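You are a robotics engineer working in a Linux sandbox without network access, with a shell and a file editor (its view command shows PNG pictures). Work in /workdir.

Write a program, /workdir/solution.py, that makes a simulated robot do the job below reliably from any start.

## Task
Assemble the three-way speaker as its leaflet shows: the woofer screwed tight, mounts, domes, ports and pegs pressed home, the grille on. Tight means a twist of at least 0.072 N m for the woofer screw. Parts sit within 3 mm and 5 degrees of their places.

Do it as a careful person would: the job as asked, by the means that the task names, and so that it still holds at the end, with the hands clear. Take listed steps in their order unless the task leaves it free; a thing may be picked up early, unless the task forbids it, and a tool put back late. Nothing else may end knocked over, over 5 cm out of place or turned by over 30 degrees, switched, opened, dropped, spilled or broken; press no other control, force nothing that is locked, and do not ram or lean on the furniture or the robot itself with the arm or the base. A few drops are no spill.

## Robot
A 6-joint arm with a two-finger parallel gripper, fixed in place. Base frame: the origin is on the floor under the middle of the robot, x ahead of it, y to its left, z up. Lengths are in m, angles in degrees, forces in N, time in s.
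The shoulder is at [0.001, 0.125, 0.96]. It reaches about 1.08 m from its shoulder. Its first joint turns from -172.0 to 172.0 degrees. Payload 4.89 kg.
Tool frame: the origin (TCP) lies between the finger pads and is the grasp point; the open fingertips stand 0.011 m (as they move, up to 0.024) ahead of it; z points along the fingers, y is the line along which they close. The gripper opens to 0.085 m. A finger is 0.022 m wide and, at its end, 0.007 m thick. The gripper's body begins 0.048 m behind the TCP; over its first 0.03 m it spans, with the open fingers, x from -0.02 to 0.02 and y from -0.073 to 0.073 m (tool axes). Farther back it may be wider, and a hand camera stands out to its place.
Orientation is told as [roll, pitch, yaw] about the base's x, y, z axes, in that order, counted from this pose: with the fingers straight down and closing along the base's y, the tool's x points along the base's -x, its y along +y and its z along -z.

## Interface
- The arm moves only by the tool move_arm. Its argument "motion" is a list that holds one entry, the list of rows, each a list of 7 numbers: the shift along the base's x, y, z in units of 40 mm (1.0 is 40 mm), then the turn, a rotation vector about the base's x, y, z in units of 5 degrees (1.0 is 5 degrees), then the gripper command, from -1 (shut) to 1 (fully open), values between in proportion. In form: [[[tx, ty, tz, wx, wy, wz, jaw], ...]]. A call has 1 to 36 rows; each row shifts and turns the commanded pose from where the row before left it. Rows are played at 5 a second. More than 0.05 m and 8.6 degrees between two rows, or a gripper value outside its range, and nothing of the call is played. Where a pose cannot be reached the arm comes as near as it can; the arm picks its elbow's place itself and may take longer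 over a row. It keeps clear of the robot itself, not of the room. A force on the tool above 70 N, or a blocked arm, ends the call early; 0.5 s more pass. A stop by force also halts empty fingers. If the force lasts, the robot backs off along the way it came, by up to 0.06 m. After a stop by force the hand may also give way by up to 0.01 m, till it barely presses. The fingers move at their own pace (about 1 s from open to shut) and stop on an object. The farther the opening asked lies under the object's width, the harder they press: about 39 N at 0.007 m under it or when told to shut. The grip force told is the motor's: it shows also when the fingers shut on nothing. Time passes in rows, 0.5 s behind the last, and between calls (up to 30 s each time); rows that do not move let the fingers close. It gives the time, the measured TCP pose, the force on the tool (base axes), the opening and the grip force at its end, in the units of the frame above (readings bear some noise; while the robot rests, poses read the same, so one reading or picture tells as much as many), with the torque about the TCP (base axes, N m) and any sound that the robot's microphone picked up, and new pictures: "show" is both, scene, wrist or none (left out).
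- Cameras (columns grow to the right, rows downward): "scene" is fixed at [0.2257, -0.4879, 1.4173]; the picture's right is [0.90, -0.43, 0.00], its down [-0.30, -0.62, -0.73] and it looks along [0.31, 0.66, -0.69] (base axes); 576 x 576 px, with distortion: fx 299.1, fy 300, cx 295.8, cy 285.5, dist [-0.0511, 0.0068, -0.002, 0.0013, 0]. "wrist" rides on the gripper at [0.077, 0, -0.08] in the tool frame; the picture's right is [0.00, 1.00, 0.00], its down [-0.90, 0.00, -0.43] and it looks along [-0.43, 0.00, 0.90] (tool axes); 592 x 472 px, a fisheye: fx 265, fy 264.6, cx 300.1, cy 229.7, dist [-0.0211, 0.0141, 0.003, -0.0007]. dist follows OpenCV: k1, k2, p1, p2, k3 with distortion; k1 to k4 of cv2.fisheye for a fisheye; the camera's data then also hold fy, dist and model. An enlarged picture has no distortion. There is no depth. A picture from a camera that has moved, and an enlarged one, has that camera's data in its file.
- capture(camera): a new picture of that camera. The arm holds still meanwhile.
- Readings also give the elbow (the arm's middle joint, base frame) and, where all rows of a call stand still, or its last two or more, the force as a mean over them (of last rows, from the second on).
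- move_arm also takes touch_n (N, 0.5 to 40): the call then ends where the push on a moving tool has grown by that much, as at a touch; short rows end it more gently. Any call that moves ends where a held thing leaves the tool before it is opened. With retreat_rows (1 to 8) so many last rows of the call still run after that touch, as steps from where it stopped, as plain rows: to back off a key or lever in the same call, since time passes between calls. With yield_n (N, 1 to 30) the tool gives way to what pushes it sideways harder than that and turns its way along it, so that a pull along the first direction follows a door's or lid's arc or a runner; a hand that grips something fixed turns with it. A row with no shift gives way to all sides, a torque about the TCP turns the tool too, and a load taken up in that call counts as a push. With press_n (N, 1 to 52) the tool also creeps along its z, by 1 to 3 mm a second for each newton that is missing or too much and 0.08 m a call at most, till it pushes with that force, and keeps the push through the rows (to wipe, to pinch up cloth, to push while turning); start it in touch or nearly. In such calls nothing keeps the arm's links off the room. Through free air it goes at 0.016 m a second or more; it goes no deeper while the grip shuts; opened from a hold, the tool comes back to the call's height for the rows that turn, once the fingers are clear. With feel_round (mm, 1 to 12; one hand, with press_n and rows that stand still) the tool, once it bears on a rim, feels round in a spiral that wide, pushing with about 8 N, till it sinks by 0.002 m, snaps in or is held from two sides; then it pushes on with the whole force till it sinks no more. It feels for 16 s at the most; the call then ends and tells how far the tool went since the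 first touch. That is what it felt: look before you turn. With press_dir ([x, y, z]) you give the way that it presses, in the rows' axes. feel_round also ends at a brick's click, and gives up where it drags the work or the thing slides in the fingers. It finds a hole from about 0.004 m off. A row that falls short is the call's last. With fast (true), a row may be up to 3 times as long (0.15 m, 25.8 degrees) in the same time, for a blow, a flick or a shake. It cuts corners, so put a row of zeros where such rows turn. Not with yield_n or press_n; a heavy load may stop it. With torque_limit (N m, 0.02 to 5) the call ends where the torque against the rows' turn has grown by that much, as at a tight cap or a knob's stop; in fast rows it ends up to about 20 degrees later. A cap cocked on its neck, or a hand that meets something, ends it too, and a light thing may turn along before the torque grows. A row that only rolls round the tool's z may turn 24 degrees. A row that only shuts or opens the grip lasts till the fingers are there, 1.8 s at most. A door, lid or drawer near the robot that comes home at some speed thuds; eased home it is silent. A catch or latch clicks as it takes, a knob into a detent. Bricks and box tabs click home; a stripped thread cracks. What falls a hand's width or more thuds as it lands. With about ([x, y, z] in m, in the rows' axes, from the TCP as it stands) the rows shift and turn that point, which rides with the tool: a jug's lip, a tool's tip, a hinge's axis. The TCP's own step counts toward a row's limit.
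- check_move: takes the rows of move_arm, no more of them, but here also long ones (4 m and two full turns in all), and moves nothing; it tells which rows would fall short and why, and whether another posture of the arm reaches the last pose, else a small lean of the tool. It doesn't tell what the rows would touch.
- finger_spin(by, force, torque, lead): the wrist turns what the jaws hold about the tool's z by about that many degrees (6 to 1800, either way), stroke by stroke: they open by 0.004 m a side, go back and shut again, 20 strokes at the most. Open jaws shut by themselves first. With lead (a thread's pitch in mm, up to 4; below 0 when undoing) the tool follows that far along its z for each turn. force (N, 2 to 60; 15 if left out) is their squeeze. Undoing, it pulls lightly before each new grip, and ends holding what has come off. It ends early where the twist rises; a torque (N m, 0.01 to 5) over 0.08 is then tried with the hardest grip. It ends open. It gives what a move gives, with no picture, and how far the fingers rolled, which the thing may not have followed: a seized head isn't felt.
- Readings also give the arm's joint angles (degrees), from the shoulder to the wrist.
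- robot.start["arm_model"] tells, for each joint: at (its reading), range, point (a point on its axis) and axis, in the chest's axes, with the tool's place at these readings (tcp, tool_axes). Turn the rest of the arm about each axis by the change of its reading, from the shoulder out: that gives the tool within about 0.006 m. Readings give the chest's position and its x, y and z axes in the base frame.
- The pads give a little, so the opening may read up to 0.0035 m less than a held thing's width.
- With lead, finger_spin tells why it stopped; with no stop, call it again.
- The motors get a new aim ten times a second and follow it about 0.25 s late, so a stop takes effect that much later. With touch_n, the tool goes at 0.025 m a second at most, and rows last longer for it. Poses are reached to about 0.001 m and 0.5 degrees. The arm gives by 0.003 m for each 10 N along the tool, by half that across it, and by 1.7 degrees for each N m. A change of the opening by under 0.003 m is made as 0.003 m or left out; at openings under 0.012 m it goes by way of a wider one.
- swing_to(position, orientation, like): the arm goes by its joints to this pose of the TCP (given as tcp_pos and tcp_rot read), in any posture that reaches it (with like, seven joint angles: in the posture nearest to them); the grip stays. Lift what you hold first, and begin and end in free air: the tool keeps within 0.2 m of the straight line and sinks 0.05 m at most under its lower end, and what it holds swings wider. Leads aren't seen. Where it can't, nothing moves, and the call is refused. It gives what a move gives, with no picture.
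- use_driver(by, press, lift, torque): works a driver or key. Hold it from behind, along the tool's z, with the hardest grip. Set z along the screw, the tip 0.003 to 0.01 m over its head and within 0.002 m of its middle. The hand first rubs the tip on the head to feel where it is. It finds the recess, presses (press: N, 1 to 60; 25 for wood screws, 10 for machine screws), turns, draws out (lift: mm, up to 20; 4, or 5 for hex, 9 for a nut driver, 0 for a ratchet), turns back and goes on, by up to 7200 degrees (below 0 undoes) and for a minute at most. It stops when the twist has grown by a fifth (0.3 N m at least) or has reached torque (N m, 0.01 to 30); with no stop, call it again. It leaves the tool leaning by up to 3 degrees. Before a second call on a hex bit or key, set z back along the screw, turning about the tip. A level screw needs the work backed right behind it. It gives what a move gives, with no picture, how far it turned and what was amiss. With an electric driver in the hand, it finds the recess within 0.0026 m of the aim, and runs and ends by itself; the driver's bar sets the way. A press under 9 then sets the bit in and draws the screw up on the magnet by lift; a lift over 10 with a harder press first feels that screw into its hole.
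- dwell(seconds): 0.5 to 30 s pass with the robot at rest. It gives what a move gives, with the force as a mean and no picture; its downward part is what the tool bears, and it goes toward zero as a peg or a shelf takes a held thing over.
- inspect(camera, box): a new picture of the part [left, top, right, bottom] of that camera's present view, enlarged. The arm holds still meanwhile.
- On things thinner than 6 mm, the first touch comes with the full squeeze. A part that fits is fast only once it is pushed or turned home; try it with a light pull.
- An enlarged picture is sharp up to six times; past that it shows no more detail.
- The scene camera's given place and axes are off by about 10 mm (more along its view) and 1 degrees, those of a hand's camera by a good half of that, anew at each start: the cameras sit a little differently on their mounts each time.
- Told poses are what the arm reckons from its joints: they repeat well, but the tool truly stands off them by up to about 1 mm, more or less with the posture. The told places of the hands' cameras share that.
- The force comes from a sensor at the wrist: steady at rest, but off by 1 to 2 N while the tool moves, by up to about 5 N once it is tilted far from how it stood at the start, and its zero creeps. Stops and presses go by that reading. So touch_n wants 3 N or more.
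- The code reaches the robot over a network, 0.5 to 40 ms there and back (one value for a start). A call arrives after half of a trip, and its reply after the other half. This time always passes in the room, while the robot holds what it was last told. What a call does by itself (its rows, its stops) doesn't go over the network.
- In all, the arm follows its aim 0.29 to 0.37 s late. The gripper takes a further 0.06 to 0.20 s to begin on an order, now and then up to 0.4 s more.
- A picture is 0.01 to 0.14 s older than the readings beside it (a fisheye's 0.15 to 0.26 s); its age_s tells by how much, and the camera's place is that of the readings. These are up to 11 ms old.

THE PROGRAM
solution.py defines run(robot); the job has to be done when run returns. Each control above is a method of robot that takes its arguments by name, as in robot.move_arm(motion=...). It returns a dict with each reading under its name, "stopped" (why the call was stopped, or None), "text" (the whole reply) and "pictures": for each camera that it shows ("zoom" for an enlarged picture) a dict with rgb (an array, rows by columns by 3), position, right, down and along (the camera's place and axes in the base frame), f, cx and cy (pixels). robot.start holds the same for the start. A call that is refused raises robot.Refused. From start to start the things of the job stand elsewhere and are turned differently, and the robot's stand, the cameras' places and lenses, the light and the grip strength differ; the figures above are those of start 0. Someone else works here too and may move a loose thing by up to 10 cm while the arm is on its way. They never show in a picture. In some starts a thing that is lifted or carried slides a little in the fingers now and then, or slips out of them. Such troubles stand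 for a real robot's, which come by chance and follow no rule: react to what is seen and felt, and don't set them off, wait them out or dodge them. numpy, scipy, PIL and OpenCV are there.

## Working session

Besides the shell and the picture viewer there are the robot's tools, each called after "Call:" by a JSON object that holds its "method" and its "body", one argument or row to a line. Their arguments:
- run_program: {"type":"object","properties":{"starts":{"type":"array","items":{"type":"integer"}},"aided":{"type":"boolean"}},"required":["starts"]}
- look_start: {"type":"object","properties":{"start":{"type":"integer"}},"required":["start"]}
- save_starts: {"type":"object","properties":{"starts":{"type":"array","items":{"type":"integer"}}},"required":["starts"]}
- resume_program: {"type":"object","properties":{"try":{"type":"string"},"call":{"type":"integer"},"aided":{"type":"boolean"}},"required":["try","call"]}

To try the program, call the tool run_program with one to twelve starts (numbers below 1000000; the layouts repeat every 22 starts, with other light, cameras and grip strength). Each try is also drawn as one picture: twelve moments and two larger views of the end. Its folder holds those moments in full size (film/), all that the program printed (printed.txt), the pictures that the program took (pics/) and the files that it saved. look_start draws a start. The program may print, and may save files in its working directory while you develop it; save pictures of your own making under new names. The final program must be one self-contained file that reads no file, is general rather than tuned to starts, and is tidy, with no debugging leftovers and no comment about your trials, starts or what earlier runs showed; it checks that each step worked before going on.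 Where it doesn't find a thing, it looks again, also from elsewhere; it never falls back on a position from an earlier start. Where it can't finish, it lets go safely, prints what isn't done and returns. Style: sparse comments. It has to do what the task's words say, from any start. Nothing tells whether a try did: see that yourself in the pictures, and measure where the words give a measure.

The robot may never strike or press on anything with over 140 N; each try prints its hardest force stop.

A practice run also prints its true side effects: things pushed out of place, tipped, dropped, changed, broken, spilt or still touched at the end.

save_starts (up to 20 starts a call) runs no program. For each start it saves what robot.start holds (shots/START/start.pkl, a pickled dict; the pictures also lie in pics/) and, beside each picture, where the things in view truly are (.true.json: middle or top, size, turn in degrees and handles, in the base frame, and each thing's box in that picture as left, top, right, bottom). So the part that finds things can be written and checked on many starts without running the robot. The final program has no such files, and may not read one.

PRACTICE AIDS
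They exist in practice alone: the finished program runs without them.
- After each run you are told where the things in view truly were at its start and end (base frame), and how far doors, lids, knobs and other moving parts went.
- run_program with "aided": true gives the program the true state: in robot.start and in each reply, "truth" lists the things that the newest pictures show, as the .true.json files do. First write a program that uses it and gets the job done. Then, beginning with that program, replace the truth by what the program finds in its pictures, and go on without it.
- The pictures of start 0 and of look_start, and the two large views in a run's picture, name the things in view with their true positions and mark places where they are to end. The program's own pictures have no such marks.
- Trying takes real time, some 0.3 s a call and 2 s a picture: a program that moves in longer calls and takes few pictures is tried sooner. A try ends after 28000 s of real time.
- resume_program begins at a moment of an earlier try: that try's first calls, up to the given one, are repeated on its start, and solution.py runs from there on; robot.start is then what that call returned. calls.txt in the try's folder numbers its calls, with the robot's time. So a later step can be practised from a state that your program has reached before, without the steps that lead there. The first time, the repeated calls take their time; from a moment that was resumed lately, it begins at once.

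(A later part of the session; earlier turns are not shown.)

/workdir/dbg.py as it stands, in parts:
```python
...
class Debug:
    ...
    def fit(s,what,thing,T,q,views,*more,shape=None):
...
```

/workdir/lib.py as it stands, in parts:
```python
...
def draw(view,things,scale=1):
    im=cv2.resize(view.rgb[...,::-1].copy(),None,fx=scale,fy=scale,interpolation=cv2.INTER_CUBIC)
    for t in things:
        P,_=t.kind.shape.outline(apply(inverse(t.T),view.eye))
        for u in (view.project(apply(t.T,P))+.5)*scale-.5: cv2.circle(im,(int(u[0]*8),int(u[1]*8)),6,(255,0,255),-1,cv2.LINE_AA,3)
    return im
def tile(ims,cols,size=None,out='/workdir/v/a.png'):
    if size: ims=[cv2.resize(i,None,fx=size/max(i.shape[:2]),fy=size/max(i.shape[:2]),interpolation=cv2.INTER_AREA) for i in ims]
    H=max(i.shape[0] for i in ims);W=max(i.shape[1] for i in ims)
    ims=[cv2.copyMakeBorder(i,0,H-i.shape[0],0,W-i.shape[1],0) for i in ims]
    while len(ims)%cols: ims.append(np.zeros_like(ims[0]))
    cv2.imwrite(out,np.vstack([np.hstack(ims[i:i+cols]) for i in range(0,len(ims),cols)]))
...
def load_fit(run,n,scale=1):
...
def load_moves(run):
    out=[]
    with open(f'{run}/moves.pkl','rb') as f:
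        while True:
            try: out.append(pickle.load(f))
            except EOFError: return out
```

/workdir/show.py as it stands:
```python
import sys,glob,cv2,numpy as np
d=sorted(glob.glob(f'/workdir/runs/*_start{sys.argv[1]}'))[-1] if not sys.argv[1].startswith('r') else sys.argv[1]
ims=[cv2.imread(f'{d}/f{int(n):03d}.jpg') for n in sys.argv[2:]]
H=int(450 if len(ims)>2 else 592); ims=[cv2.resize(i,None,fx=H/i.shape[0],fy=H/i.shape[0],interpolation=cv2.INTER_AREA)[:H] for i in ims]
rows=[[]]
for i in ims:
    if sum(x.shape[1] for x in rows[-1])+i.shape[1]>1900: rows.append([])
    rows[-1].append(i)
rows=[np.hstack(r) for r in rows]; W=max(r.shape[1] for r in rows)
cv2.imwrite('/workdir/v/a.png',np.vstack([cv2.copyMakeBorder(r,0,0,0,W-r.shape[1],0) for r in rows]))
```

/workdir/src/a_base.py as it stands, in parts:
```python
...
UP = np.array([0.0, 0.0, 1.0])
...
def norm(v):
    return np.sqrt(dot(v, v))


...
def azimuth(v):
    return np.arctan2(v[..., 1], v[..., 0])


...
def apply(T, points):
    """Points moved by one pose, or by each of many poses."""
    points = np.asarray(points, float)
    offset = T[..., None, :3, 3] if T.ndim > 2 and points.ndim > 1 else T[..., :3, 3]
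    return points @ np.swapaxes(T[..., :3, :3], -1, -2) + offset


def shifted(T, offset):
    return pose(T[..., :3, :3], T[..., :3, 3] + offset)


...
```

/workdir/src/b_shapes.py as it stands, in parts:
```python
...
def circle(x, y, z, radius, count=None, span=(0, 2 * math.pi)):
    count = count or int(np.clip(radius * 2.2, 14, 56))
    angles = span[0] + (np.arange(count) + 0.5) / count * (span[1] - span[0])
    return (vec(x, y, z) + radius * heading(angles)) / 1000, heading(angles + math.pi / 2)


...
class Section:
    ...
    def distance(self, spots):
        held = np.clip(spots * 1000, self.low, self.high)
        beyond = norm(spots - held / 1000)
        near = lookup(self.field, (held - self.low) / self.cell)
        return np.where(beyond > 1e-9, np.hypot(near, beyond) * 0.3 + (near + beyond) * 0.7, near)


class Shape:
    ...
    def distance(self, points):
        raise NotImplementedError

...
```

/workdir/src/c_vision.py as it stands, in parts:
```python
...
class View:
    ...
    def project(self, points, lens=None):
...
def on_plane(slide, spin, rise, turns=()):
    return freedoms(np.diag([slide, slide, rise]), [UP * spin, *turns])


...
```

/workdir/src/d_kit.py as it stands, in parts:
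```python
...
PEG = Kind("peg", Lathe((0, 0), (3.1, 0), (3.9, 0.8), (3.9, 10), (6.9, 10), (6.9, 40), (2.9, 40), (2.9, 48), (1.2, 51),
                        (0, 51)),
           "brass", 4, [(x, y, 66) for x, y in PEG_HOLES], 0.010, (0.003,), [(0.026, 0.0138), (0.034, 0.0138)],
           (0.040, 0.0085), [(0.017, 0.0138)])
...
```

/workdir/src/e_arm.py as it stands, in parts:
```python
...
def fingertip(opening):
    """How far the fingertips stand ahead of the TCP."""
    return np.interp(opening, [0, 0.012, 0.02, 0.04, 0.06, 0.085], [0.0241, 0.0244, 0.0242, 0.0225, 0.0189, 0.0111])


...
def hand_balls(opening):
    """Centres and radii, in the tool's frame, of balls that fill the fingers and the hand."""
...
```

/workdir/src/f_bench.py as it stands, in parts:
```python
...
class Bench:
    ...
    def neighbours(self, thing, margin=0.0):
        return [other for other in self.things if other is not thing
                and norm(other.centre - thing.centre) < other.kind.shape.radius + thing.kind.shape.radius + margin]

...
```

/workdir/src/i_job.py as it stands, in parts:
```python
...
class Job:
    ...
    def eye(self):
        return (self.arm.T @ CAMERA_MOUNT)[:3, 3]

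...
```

```bash
cd /workdir && python3 - <<'EOF'
from lib import *
np.set_printoptions(precision=2,suppress=True,linewidth=200)
for run in ['runs/028_start34','runs/026_start34']:
    M=load_moves(run)
    Z=[np.r_[b['t'],(b['T']-a['T'])[:3,3]*1000,a['w']*1000,b['w']*1000,b['F'],bool(a['stop'])] for a,b in zip(M,M[1:]) if len(b['chain'])==2 and norm((b['chain'][1]-b['chain'][0])[:3,3])<1e-6]
    print(np.array(Z)[:30])
EOF
python3 show.py 34 90 92 106 120 153 154 131 139
```

```text
[[ 445.1     0.      0.      0.      8.7    15.7    -0.3     0.5    -0.1     1.  ]
 [ 564.2     0.      0.      0.      8.7    15.7    -0.5     0.4     0.2     1.  ]
 [ 705.2    -0.1     0.     -0.1     0.     15.9    -0.3     0.5    -0.1     1.  ]
 [ 739.2     0.      0.      0.      8.7    16.5    -0.2     0.6     0.2     1.  ]
 [ 842.3     0.      0.      0.      8.7    15.7    -0.4     0.5    -0.5     1.  ]
 [ 850.4     0.      0.      0.     15.7    71.3    -0.5     0.3     0.      0.  ]
 [ 856.7     0.      0.1     0.2    71.3    59.2    -0.3     0.5     0.5     0.  ]
 [ 871.2    -0.1     0.     -0.1    59.2    71.3     0.      0.5    -0.1     0.  ]
 [ 873.7     0.04    0.     -0.04   71.3    42.     -0.3     0.6    -0.2     0.  ]
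 [ 885.7     0.1     0.1     0.1    42.     55.1    -0.5     0.5     0.      0.  ]
 [ 891.8     0.     -0.1     0.2    54.8    44.1    -0.3     0.4     0.4     0.  ]
 [ 909.9     0.      0.      0.1    44.1    55.7    -0.2     0.5    -0.1     0.  ]
 [ 912.5     0.      0.1    -0.1    55.7    27.5    -0.2     0.1    -0.3     0.  ]
 [ 924.3     0.      0.      0.     27.5    67.6    -0.4     0.6     0.      0.  ]
 [ 930.5     0.2     0.      0.2    67.6    56.     -0.4     0.5     0.      0.  ]
 [ 942.8     0.      0.      0.     55.7    66.7    -0.4     0.8     0.2     0.  ]
 [ 945.2     0.     -0.02   -0.1    66.7    36.8    -0.3     0.6    -0.4     0.  ]
 [ 957.3     0.      0.      0.1    36.8    50.8    -0.4     0.3     0.1     0.  ]
 [ 963.4     0.      0.      0.1    50.8    39.7    -0.1     0.3     0.5     0.  ]
 [ 981.3     0.      0.      0.1    39.7    51.6    -0.4     0.4     0.2     0.  ]
 [ 983.7     0.      0.     -0.1    51.6    24.4    -0.4     0.5    -0.3     0.  ]
 [ 998.      0.      0.      0.     24.4    46.4    -0.4     2.3     0.7     0.  ]
 [1003.8     0.      0.      0.     46.4    34.8     0.2     2.      1.1     0.  ]
 [1029.      0.      0.      0.     34.8    45.5    -0.8     0.9     2.4     0.  ]
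 [1031.4     0.     -0.     -0.1    45.5    19.7    -0.6     0.8     2.3     0.  ]
 [1049.7     0.      0.      0.     19.7    45.5    -0.5     0.5     0.4     0.  ]
 [1064.1     0.1    -0.1     0.3    45.5    34.8     0.7    -1.5     3.5     1.  ]
 [1080.      0.      0.      0.1    34.8    46.7     0.4    -3.3     2.3     0.  ]
 [1082.4     0.09   -0.1     0.     46.7    19.7     0.5    -3.5     2.1     0.  ]
 [1097.3    -0.1     0.      0.     19.7    24.9    -0.1     1.3     0.4     0.  ]]
[[104.3    0.     0.1   -0.    85.3   19.7    0.2    0.2    0.2    0.  ]
 [117.     0.     0.1    0.    19.7   30.7   -0.3    0.    -0.1    0.  ]
 [122.6    0.1   -0.2    0.5   30.7   20.     0.4   -0.8    1.4    0.  ]
 [136.3    0.     0.     0.1   20.    31.3   -0.2   -0.2   -0.1    0.  ]
 [139.4    0.09   0.12  -0.1   31.3   20.3   -0.2   -0.7    0.     0.  ]
 [151.3   -0.2   -0.3    0.    20.3    8.7   -0.1   -3.9    7.8    0.  ]
 [163.4    0.     0.     0.     8.7   19.7   -0.4    0.7    0.3    0.  ]
 [178.8    0.     0.4    0.1   19.7    8.7    0.5    2.7    6.     0.  ]
 [190.5    0.    -0.1    0.     8.7   20.    -0.4   -0.8    0.5    0.  ]
 [201.6    0.     0.     0.1   20.     8.7   -0.5    0.1    3.2    0.  ]
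 [209.4    0.3   -0.2   -0.1    8.7   19.7    0.7   -0.4    2.4    0.  ]
 [223.9   -0.4   -0.1    0.    19.7    8.7    0.4   -4.1    7.2    0.  ]
 [263.5    0.     0.     0.1    8.7   19.7   -0.1   -4.3    3.6    0.  ]
 [272.5    0.1   -0.3    0.    19.7    8.7    0.5   -4.3    6.5    0.  ]
 [287.     0.2   -0.1   -0.9    8.7   19.7   -0.5   -0.7    0.3    0.  ]
 [297.9    0.     0.     0.1   19.7    8.7   -0.1   -0.1    0.7    1.  ]
 [309.3    0.     0.    -0.1    8.7   19.7   -0.5    0.6    0.     1.  ]
 [320.7   -0.2    0.     0.    19.7    8.7   -0.7   -3.6    7.     0.  ]
 [332.6    0.     0.     0.     8.7   19.7   -0.2    0.4    0.1    0.  ]
 [335.3   -0.     0.    -0.1   19.7   15.7   -0.2    0.6   -0.2    0.  ]
 [399.5   -0.3    0.1   -0.8    0.    15.9   -0.5    0.4    0.     0.  ]
 [425.3    0.     0.     0.     8.7   16.5   -0.1    0.4   -0.1    1.  ]
 [488.1    0.     0.1    0.     9.3   15.7   -0.5    0.6    0.4    1.  ]
 [529.8    0.     0.     0.     8.7   16.5   -0.2    0.4    0.2    1.  ]
 [576.9    0.     0.     0.     8.7   15.7   -0.2    0.4    0.1    1.  ]
 [599.     0.     0.     0.     9.3   15.7   -0.3    0.7    0.2    1.  ]
 [637.    -0.1   -0.1   -1.1    0.    15.9   -0.1    0.2   -0.2    1.  ]
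 [653.2    0.     0.     0.     8.7   16.5   -0.2    0.2    0.3    1.  ]
 [720.2   -0.1   -1.    -3.3    0.    15.9   -0.4   -0.1    0.1    1.  ]
 [733.1    0.     0.     0.     8.7   15.7   -0.3    0.5    0.3    1.  ]]
```

View /workdir/v/a.png

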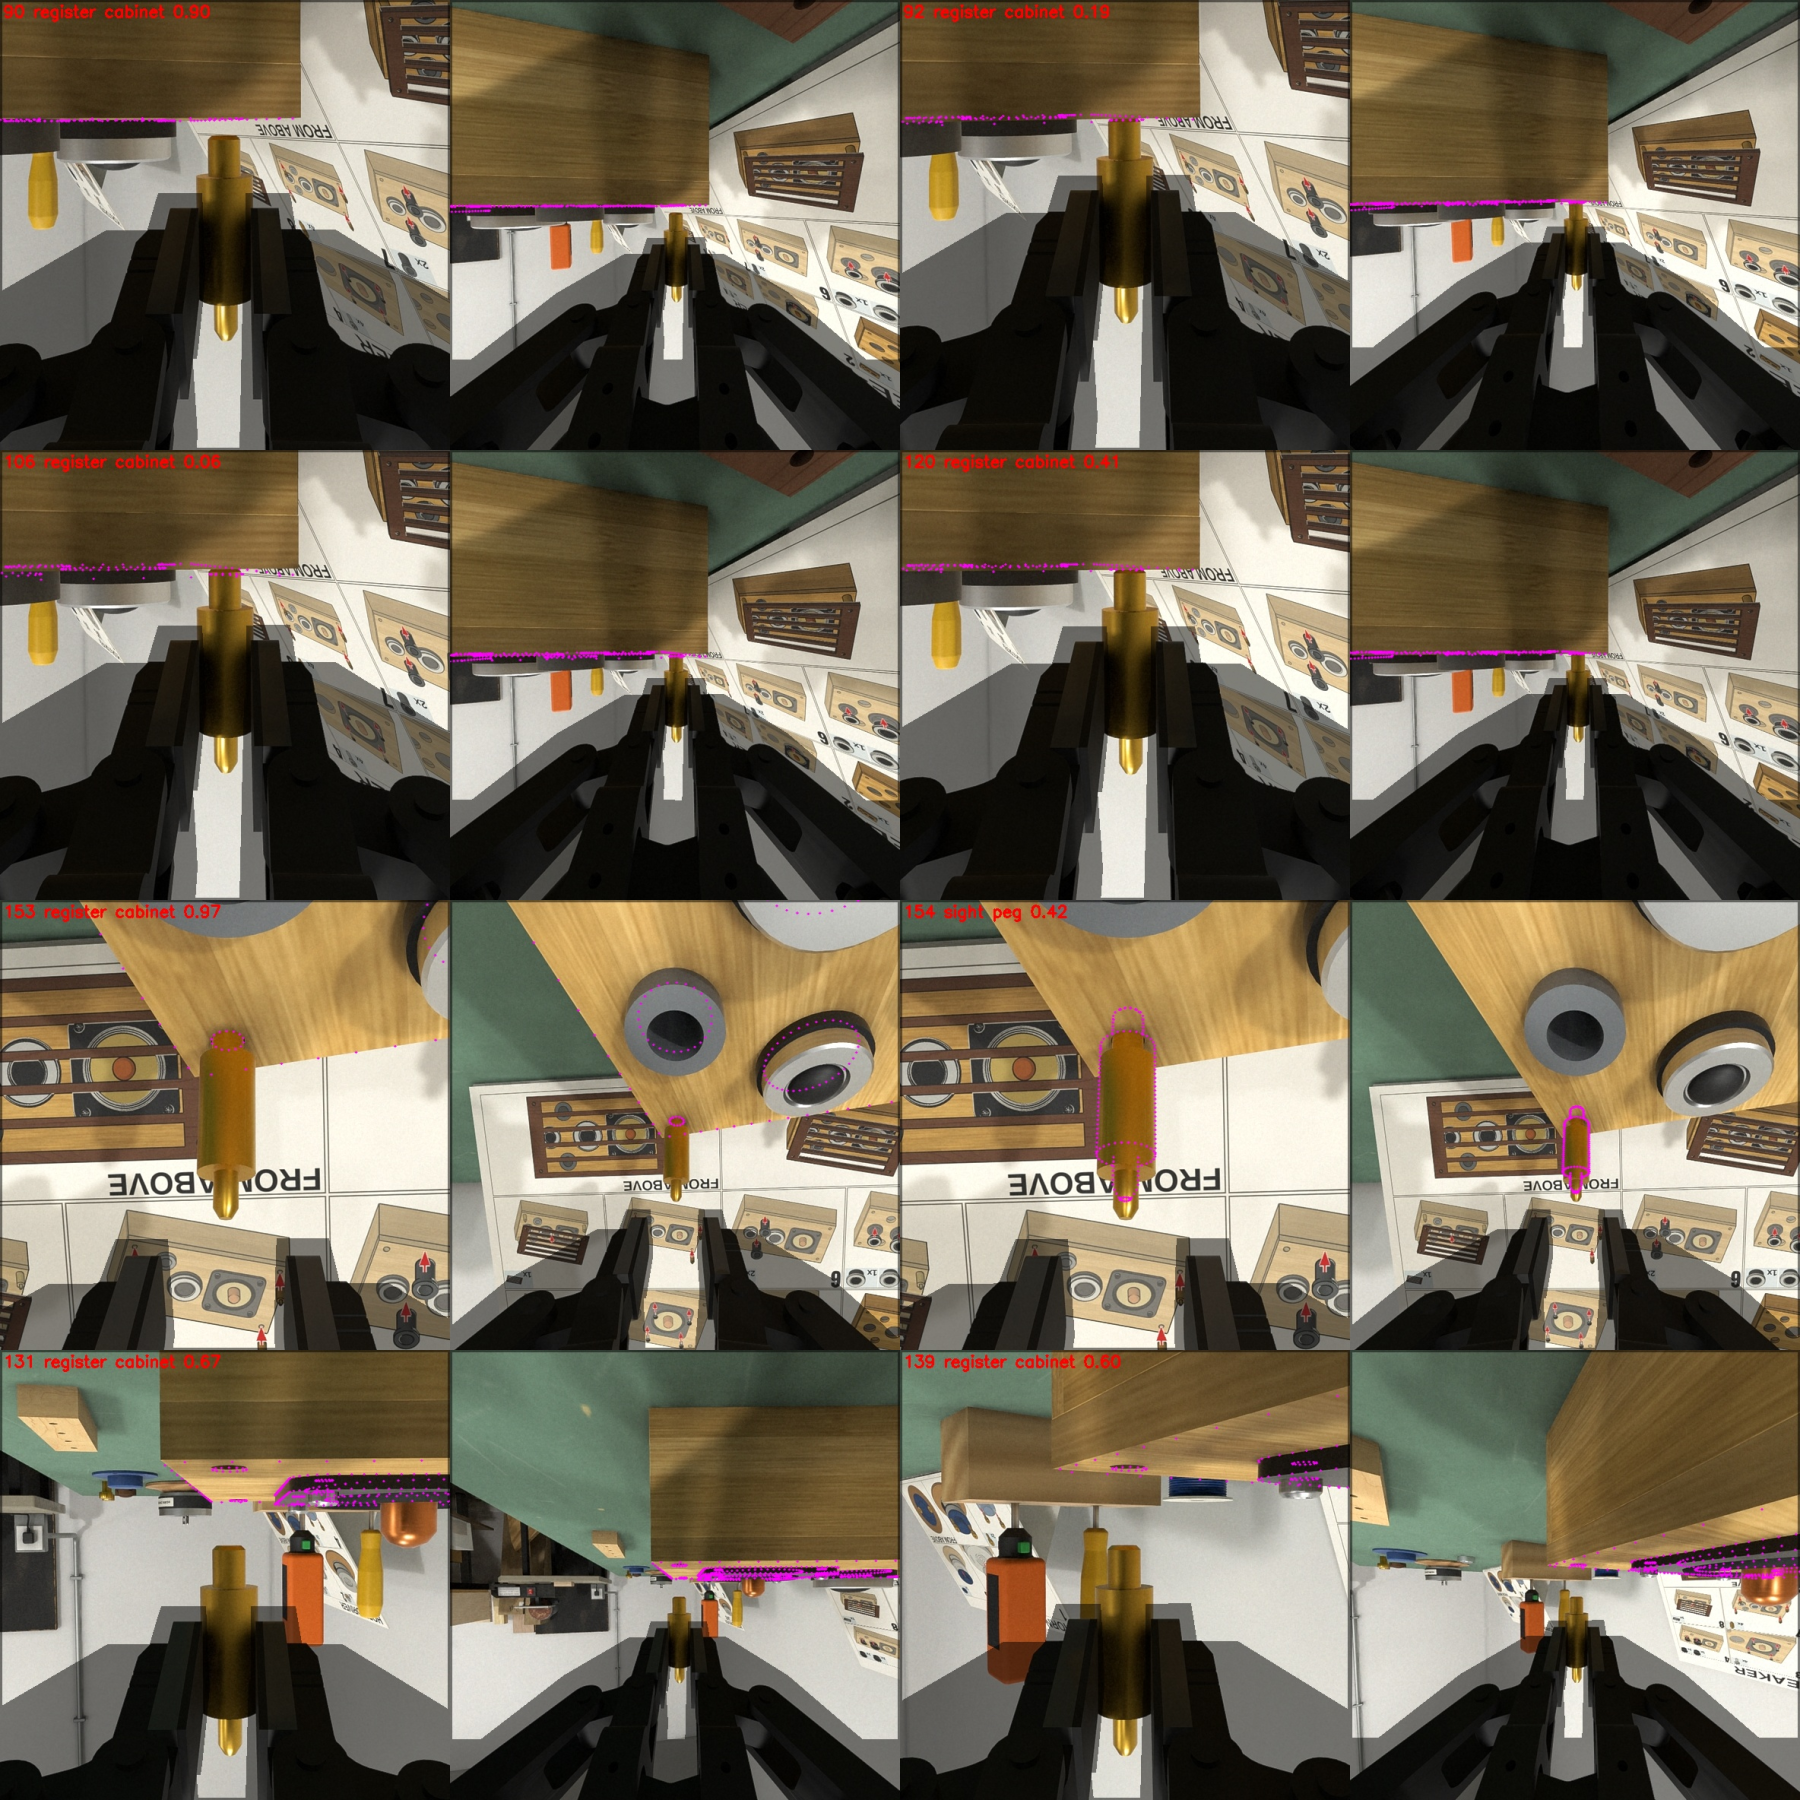

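```bash
cd /workdir && python3 show.py 34 77 78 41 147 65 70; cat lib.py | sed -n 1,42p
```

```text
import glob,pickle,time,sys
from dbg import DEBUG
for _f in sorted(glob.glob('/workdir/src/[a-w]_*.py')): exec(compile(open(_f).read(),_f,'exec'))
np.set_printoptions(precision=4,suppress=True,linewidth=200)
NAMES={'cabinet':'three-way cabinet','woofer':'square woofer','grille':'slatted grille','midrange dome':'dome midrange','tweeter dome':'dome tweeter','port':'bass port','peg':'grille peg','screw':'woofer screw'}
def L(s,n): return pickle.load(open(f'/workdir/data/{s}/{n}.pkl','rb'))
def draw(view,things,scale=1):
    im=cv2.resize(view.rgb[...,::-1].copy(),None,fx=scale,fy=scale,interpolation=cv2.INTER_CUBIC)
    for t in things:
        P,_=t.kind.shape.outline(apply(inverse(t.T),view.eye))
        for u in (view.project(apply(t.T,P))+.5)*scale-.5: cv2.circle(im,(int(u[0]*8),int(u[1]*8)),6,(255,0,255),-1,cv2.LINE_AA,3)
    return im
def tile(ims,cols,size=None,out='/workdir/v/a.png'):
    if size: ims=[cv2.resize(i,None,fx=size/max(i.shape[:2]),fy=size/max(i.shape[:2]),interpolation=cv2.INTER_AREA) for i in ims]
    H=max(i.shape[0] for i in ims);W=max(i.shape[1] for i in ims)
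    ims=[cv2.copyMakeBorder(i,0,H-i.shape[0],0,W-i.shape[1],0) for i in ims]
    while len(ims)%cols: ims.append(np.zeros_like(ims[0]))
    cv2.imwrite(out,np.vstack([np.hstack(ims[i:i+cols]) for i in range(0,len(ims),cols)]))
def load_views(s):
    recs=L(s,'recs'); E,g,C=L(s,'cal2'); lens=Lens(mat_tint([p for p in recs if p['tag']=='calwide']),E,g)
    V={}
    for p in recs[2:]:
        v=View(p,lens); hide_hand(v,.085); V.setdefault(p['tag'],[]).append(v)
    return V,C
KINDS={k.name:k for k in PARTS+BLOCKS+[CABINET]}
def load_bench(s):
    things,frame,depth,bits,shape=L(s,'bench'); kin=Kinematics(L(s,'start'))
    b=Bench.__new__(Bench); b.things=[Thing(KINDS[n],T) for n,T in things]; b.cabinet=b.things[0]; b.base=kin.base; b.top=b.cabinet.T[2,3]
    b.frame,b.depth=frame,depth; b.origin=vec(-b.SPAN,-.06,0); b.filled=np.unpackbits(bits)[:np.prod(shape)].reshape(shape).astype(bool)
    back=b.origin[1]+np.arange(shape[1])*b.CELL>depth
    b.filled&=ndimage.binary_dilation(ndimage.binary_opening(b.filled[...,1:3].all(-1),np.ones((2,2))))[...,None]|back[None,:,None]; b.measure_clutter()
    return b,kin
def load_fit(run,n,scale=1):
    d=pickle.load(open(f'{run}/f{n:03d}.pkl','rb')); lens=Lens(*d['lens']); views=[]
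    for png,told,focal,centre,fisheye,clear in d['views']:
        rgb=cv2.imdecode(png,1); clear=np.unpackbits(clear)[:rgb.shape[0]*rgb.shape[1]].reshape(rgb.shape[:2])
        if scale!=1: rgb=cv2.resize(rgb,None,fx=scale,fy=scale,interpolation=cv2.INTER_AREA); clear=cv2.resize(clear,rgb.shape[1::-1],interpolation=cv2.INTER_NEAREST)
        v=View.__new__(View); v.rgb,v.lens,v.told,v.focal,v.centre,v.fisheye,v.clear,v.slopes,v.colours=rgb,lens,told,focal*scale,(centre+.5)*scale-.5,fisheye,clear,{},{}
        views.append(v)
    b=Bench.__new__(Bench); b.things=[Thing(KINDS[k],T,np.zeros(3) if s else None) for k,T,s in d['things']]; b.cabinet=b.things[0]; b.top=b.cabinet.T[2,3]
    t=Thing(KINDS[d['kind']],d['T0']); b.things.append(t)
    return d,b,t,views
```

View /workdir/v/a.png

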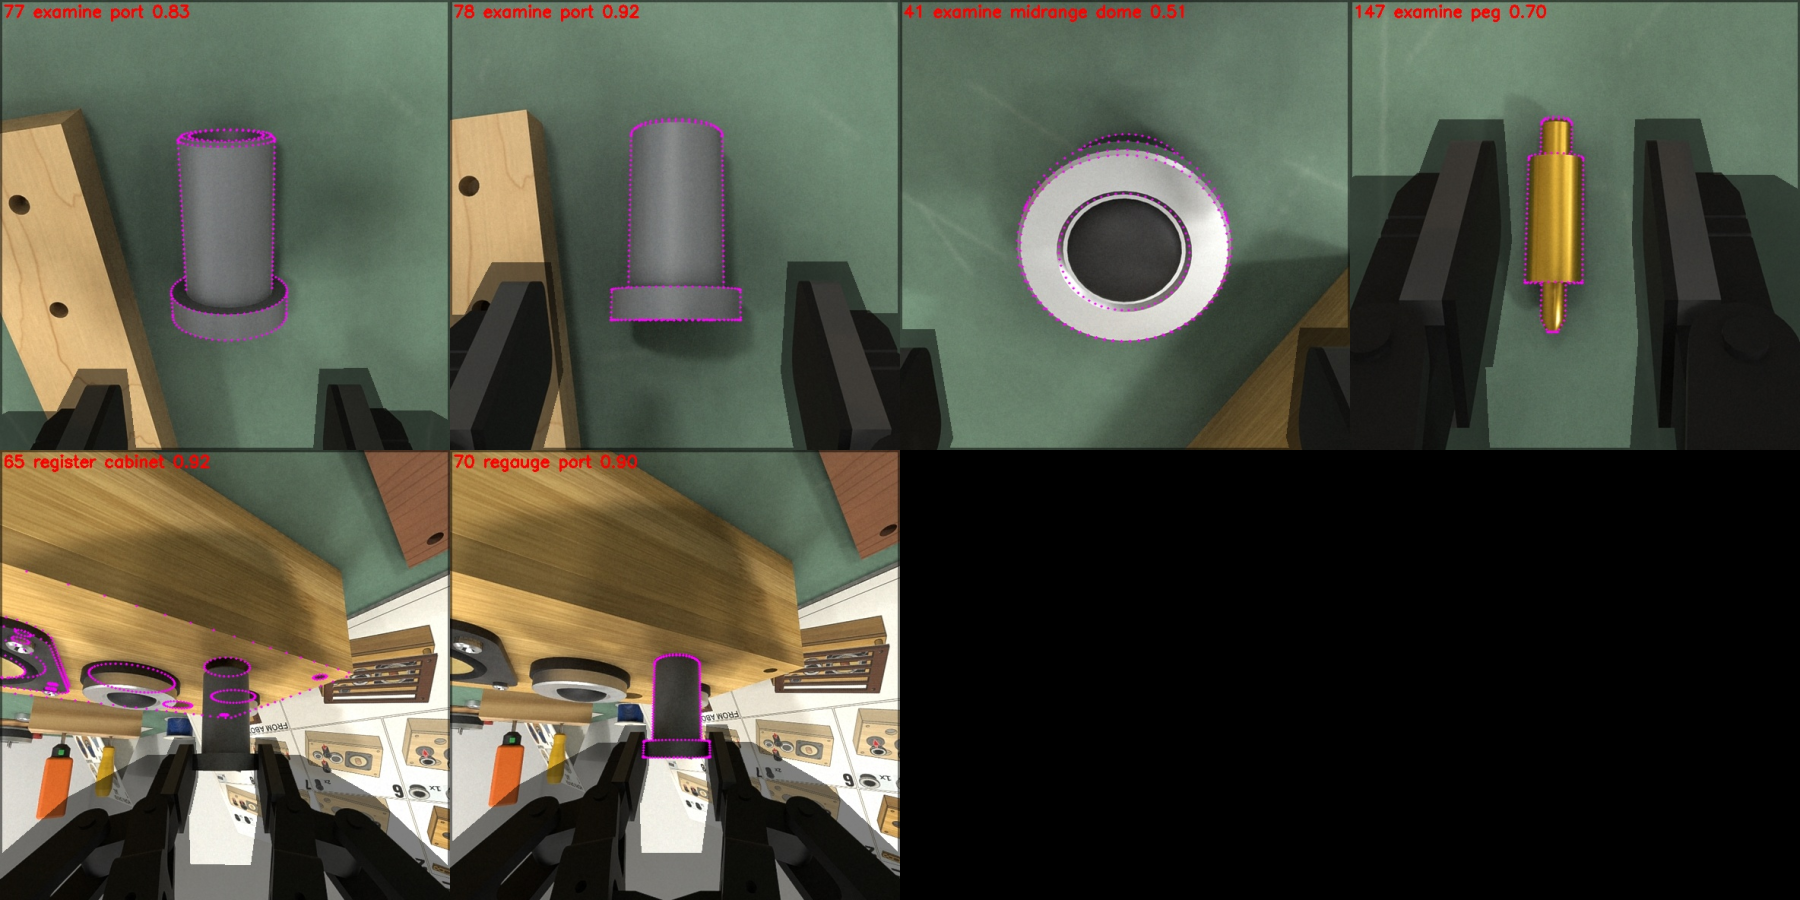

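```bash
cd /workdir && cat > t42.py <<'EOF'
from lib import *
run='runs/028_start34'
M=load_moves(run)
for n,t in ((77,1053.7),(78,1062.7)):
    d,b,th,views=load_fit(run,n)
    blk=[x for x in b.things if x.kind.name=='screw block'][0]
    print(blk.centre, np.degrees(azimuth(blk.T[:3,0])))
    m=[m for m in M if abs(m['t']-t)<.05][0]
    P,R=hand_balls(round(m['w'],3))
    for T in (m['T'],m['chain'][-1]):
        g=blk.distance(apply(T,P))-R; k=g.argmin(); print('gap',g[k]*1000,P[k]*1000,R[k],apply(T,P[k]))
    T,q=fit(blk.kind.shape,blk.T,views,on_plane(0.001,0.01,1e-6)); print(q,(T-blk.T)[:3,3]*1000,np.degrees(azimuth(T[:3,0])))
    blk.T=T
    for T in (m['T'],m['chain'][-1]):
        g=blk.distance(apply(T,P))-R; k=g.argmin(); print('gap',g[k]*1000,P[k]*1000,R[k],apply(T,P[k]))
    tile([draw(views[0],[blk],2)],1,out=f'v/{n}.png')
d,b,th,views=load_fit(run,154)
for dz in (-0.002,0,0.002,0.004,0.006):
    T,q=fit(PEG.shape,shifted(d['T0'],UP*dz),views,on_plane(0.0006, 0.01, 0.003, np.eye(3)[:2] * 0.03),b.neighbours(th)); print(dz,q,(T-d['T0'])[:3,3]*1000)
EOF
python3 t42.py
```

```text
[0.7174 0.096  0.7296] 135.10820203156987
gap 2.916546928634146 [ -7.2  -26.25  17.85] 0.00375 [0.7304 0.1195 0.7382]
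gap 2.6164271024837102 [ -7.2  -26.25  17.85] 0.00375 [0.7302 0.1192 0.7323]
0.6739130434782609 [ 0.3098  0.2282 -0.    ] 135.03345946137932
gap 2.5718731562118355 [ -7.2  -26.25  17.85] 0.00375 [0.7304 0.1195 0.7382]
gap 2.2769664302064503 [ -7.2  -26.25  17.85] 0.00375 [0.7302 0.1192 0.7323]
[0.7174 0.096  0.7296] 135.10820203156987
gap 2.588238047301907 [ -7.2  -26.25  17.85] 0.00375 [0.7294 0.12   0.7376]
gap 1.8999999156221747 [-11.  -30.   11.6] 0.0 [0.7302 0.1121 0.7381]
0.8125 [-0.0644 -0.2902 -0.    ] 135.07627730809008
gap 2.8054720594806675 [ -7.2  -26.25  17.85] 0.00375 [0.7294 0.12   0.7376]
gap 2.112710016942362 [ -7.2  -26.25  12.6 ] 0.00375 [0.7309 0.1173 0.7393]
-0.002 0.4140625 [ 0.1484  0.2272 -0.1454]
0 0.4166666666666667 [ 0.112   0.1864 -0.1123]
0.002 0.7164179104477612 [-0.1518 -0.1319  4.3356]
0.004 0.7126865671641791 [-0.1529 -0.135   4.3551]
0.006 0.7201492537313433 [-0.1551 -0.1378  4.3739]
```

```bash
cd /workdir && cat > t43.py <<'EOF'
from lib import *
run='runs/028_start34'; ims=[]
for n in (147,90-1,129):
    d,b,th,views=load_fit(run,n)
    v=views[-1] if n==89 else views[0]
    im=np.clip((v.rgb[...,::-1]/255.)**0.45*255*1.3,0,255).astype(np.uint8); im=cv2.resize(im,None,fx=1.5,fy=1.5,interpolation=cv2.INTER_CUBIC)
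    w=d['width']; tip=fingertip(w)
    for y,col in ((0,(0,255,0)),(7.5,(255,0,255)),(12,(0,255,255))):
        P=np.array([(0.011,w/2+y/1000,tip-z/1000) for z in range(0,41,5)])
        for u in (v.project(apply(d['tool'],P))+.5)*1.5-.5: cv2.circle(im,(int(u[0]),int(u[1])),2,col,-1)
    ims.append(im)
tile(ims[:2],2)
EOF
python3 t43.py
```

```text
(no output)
```

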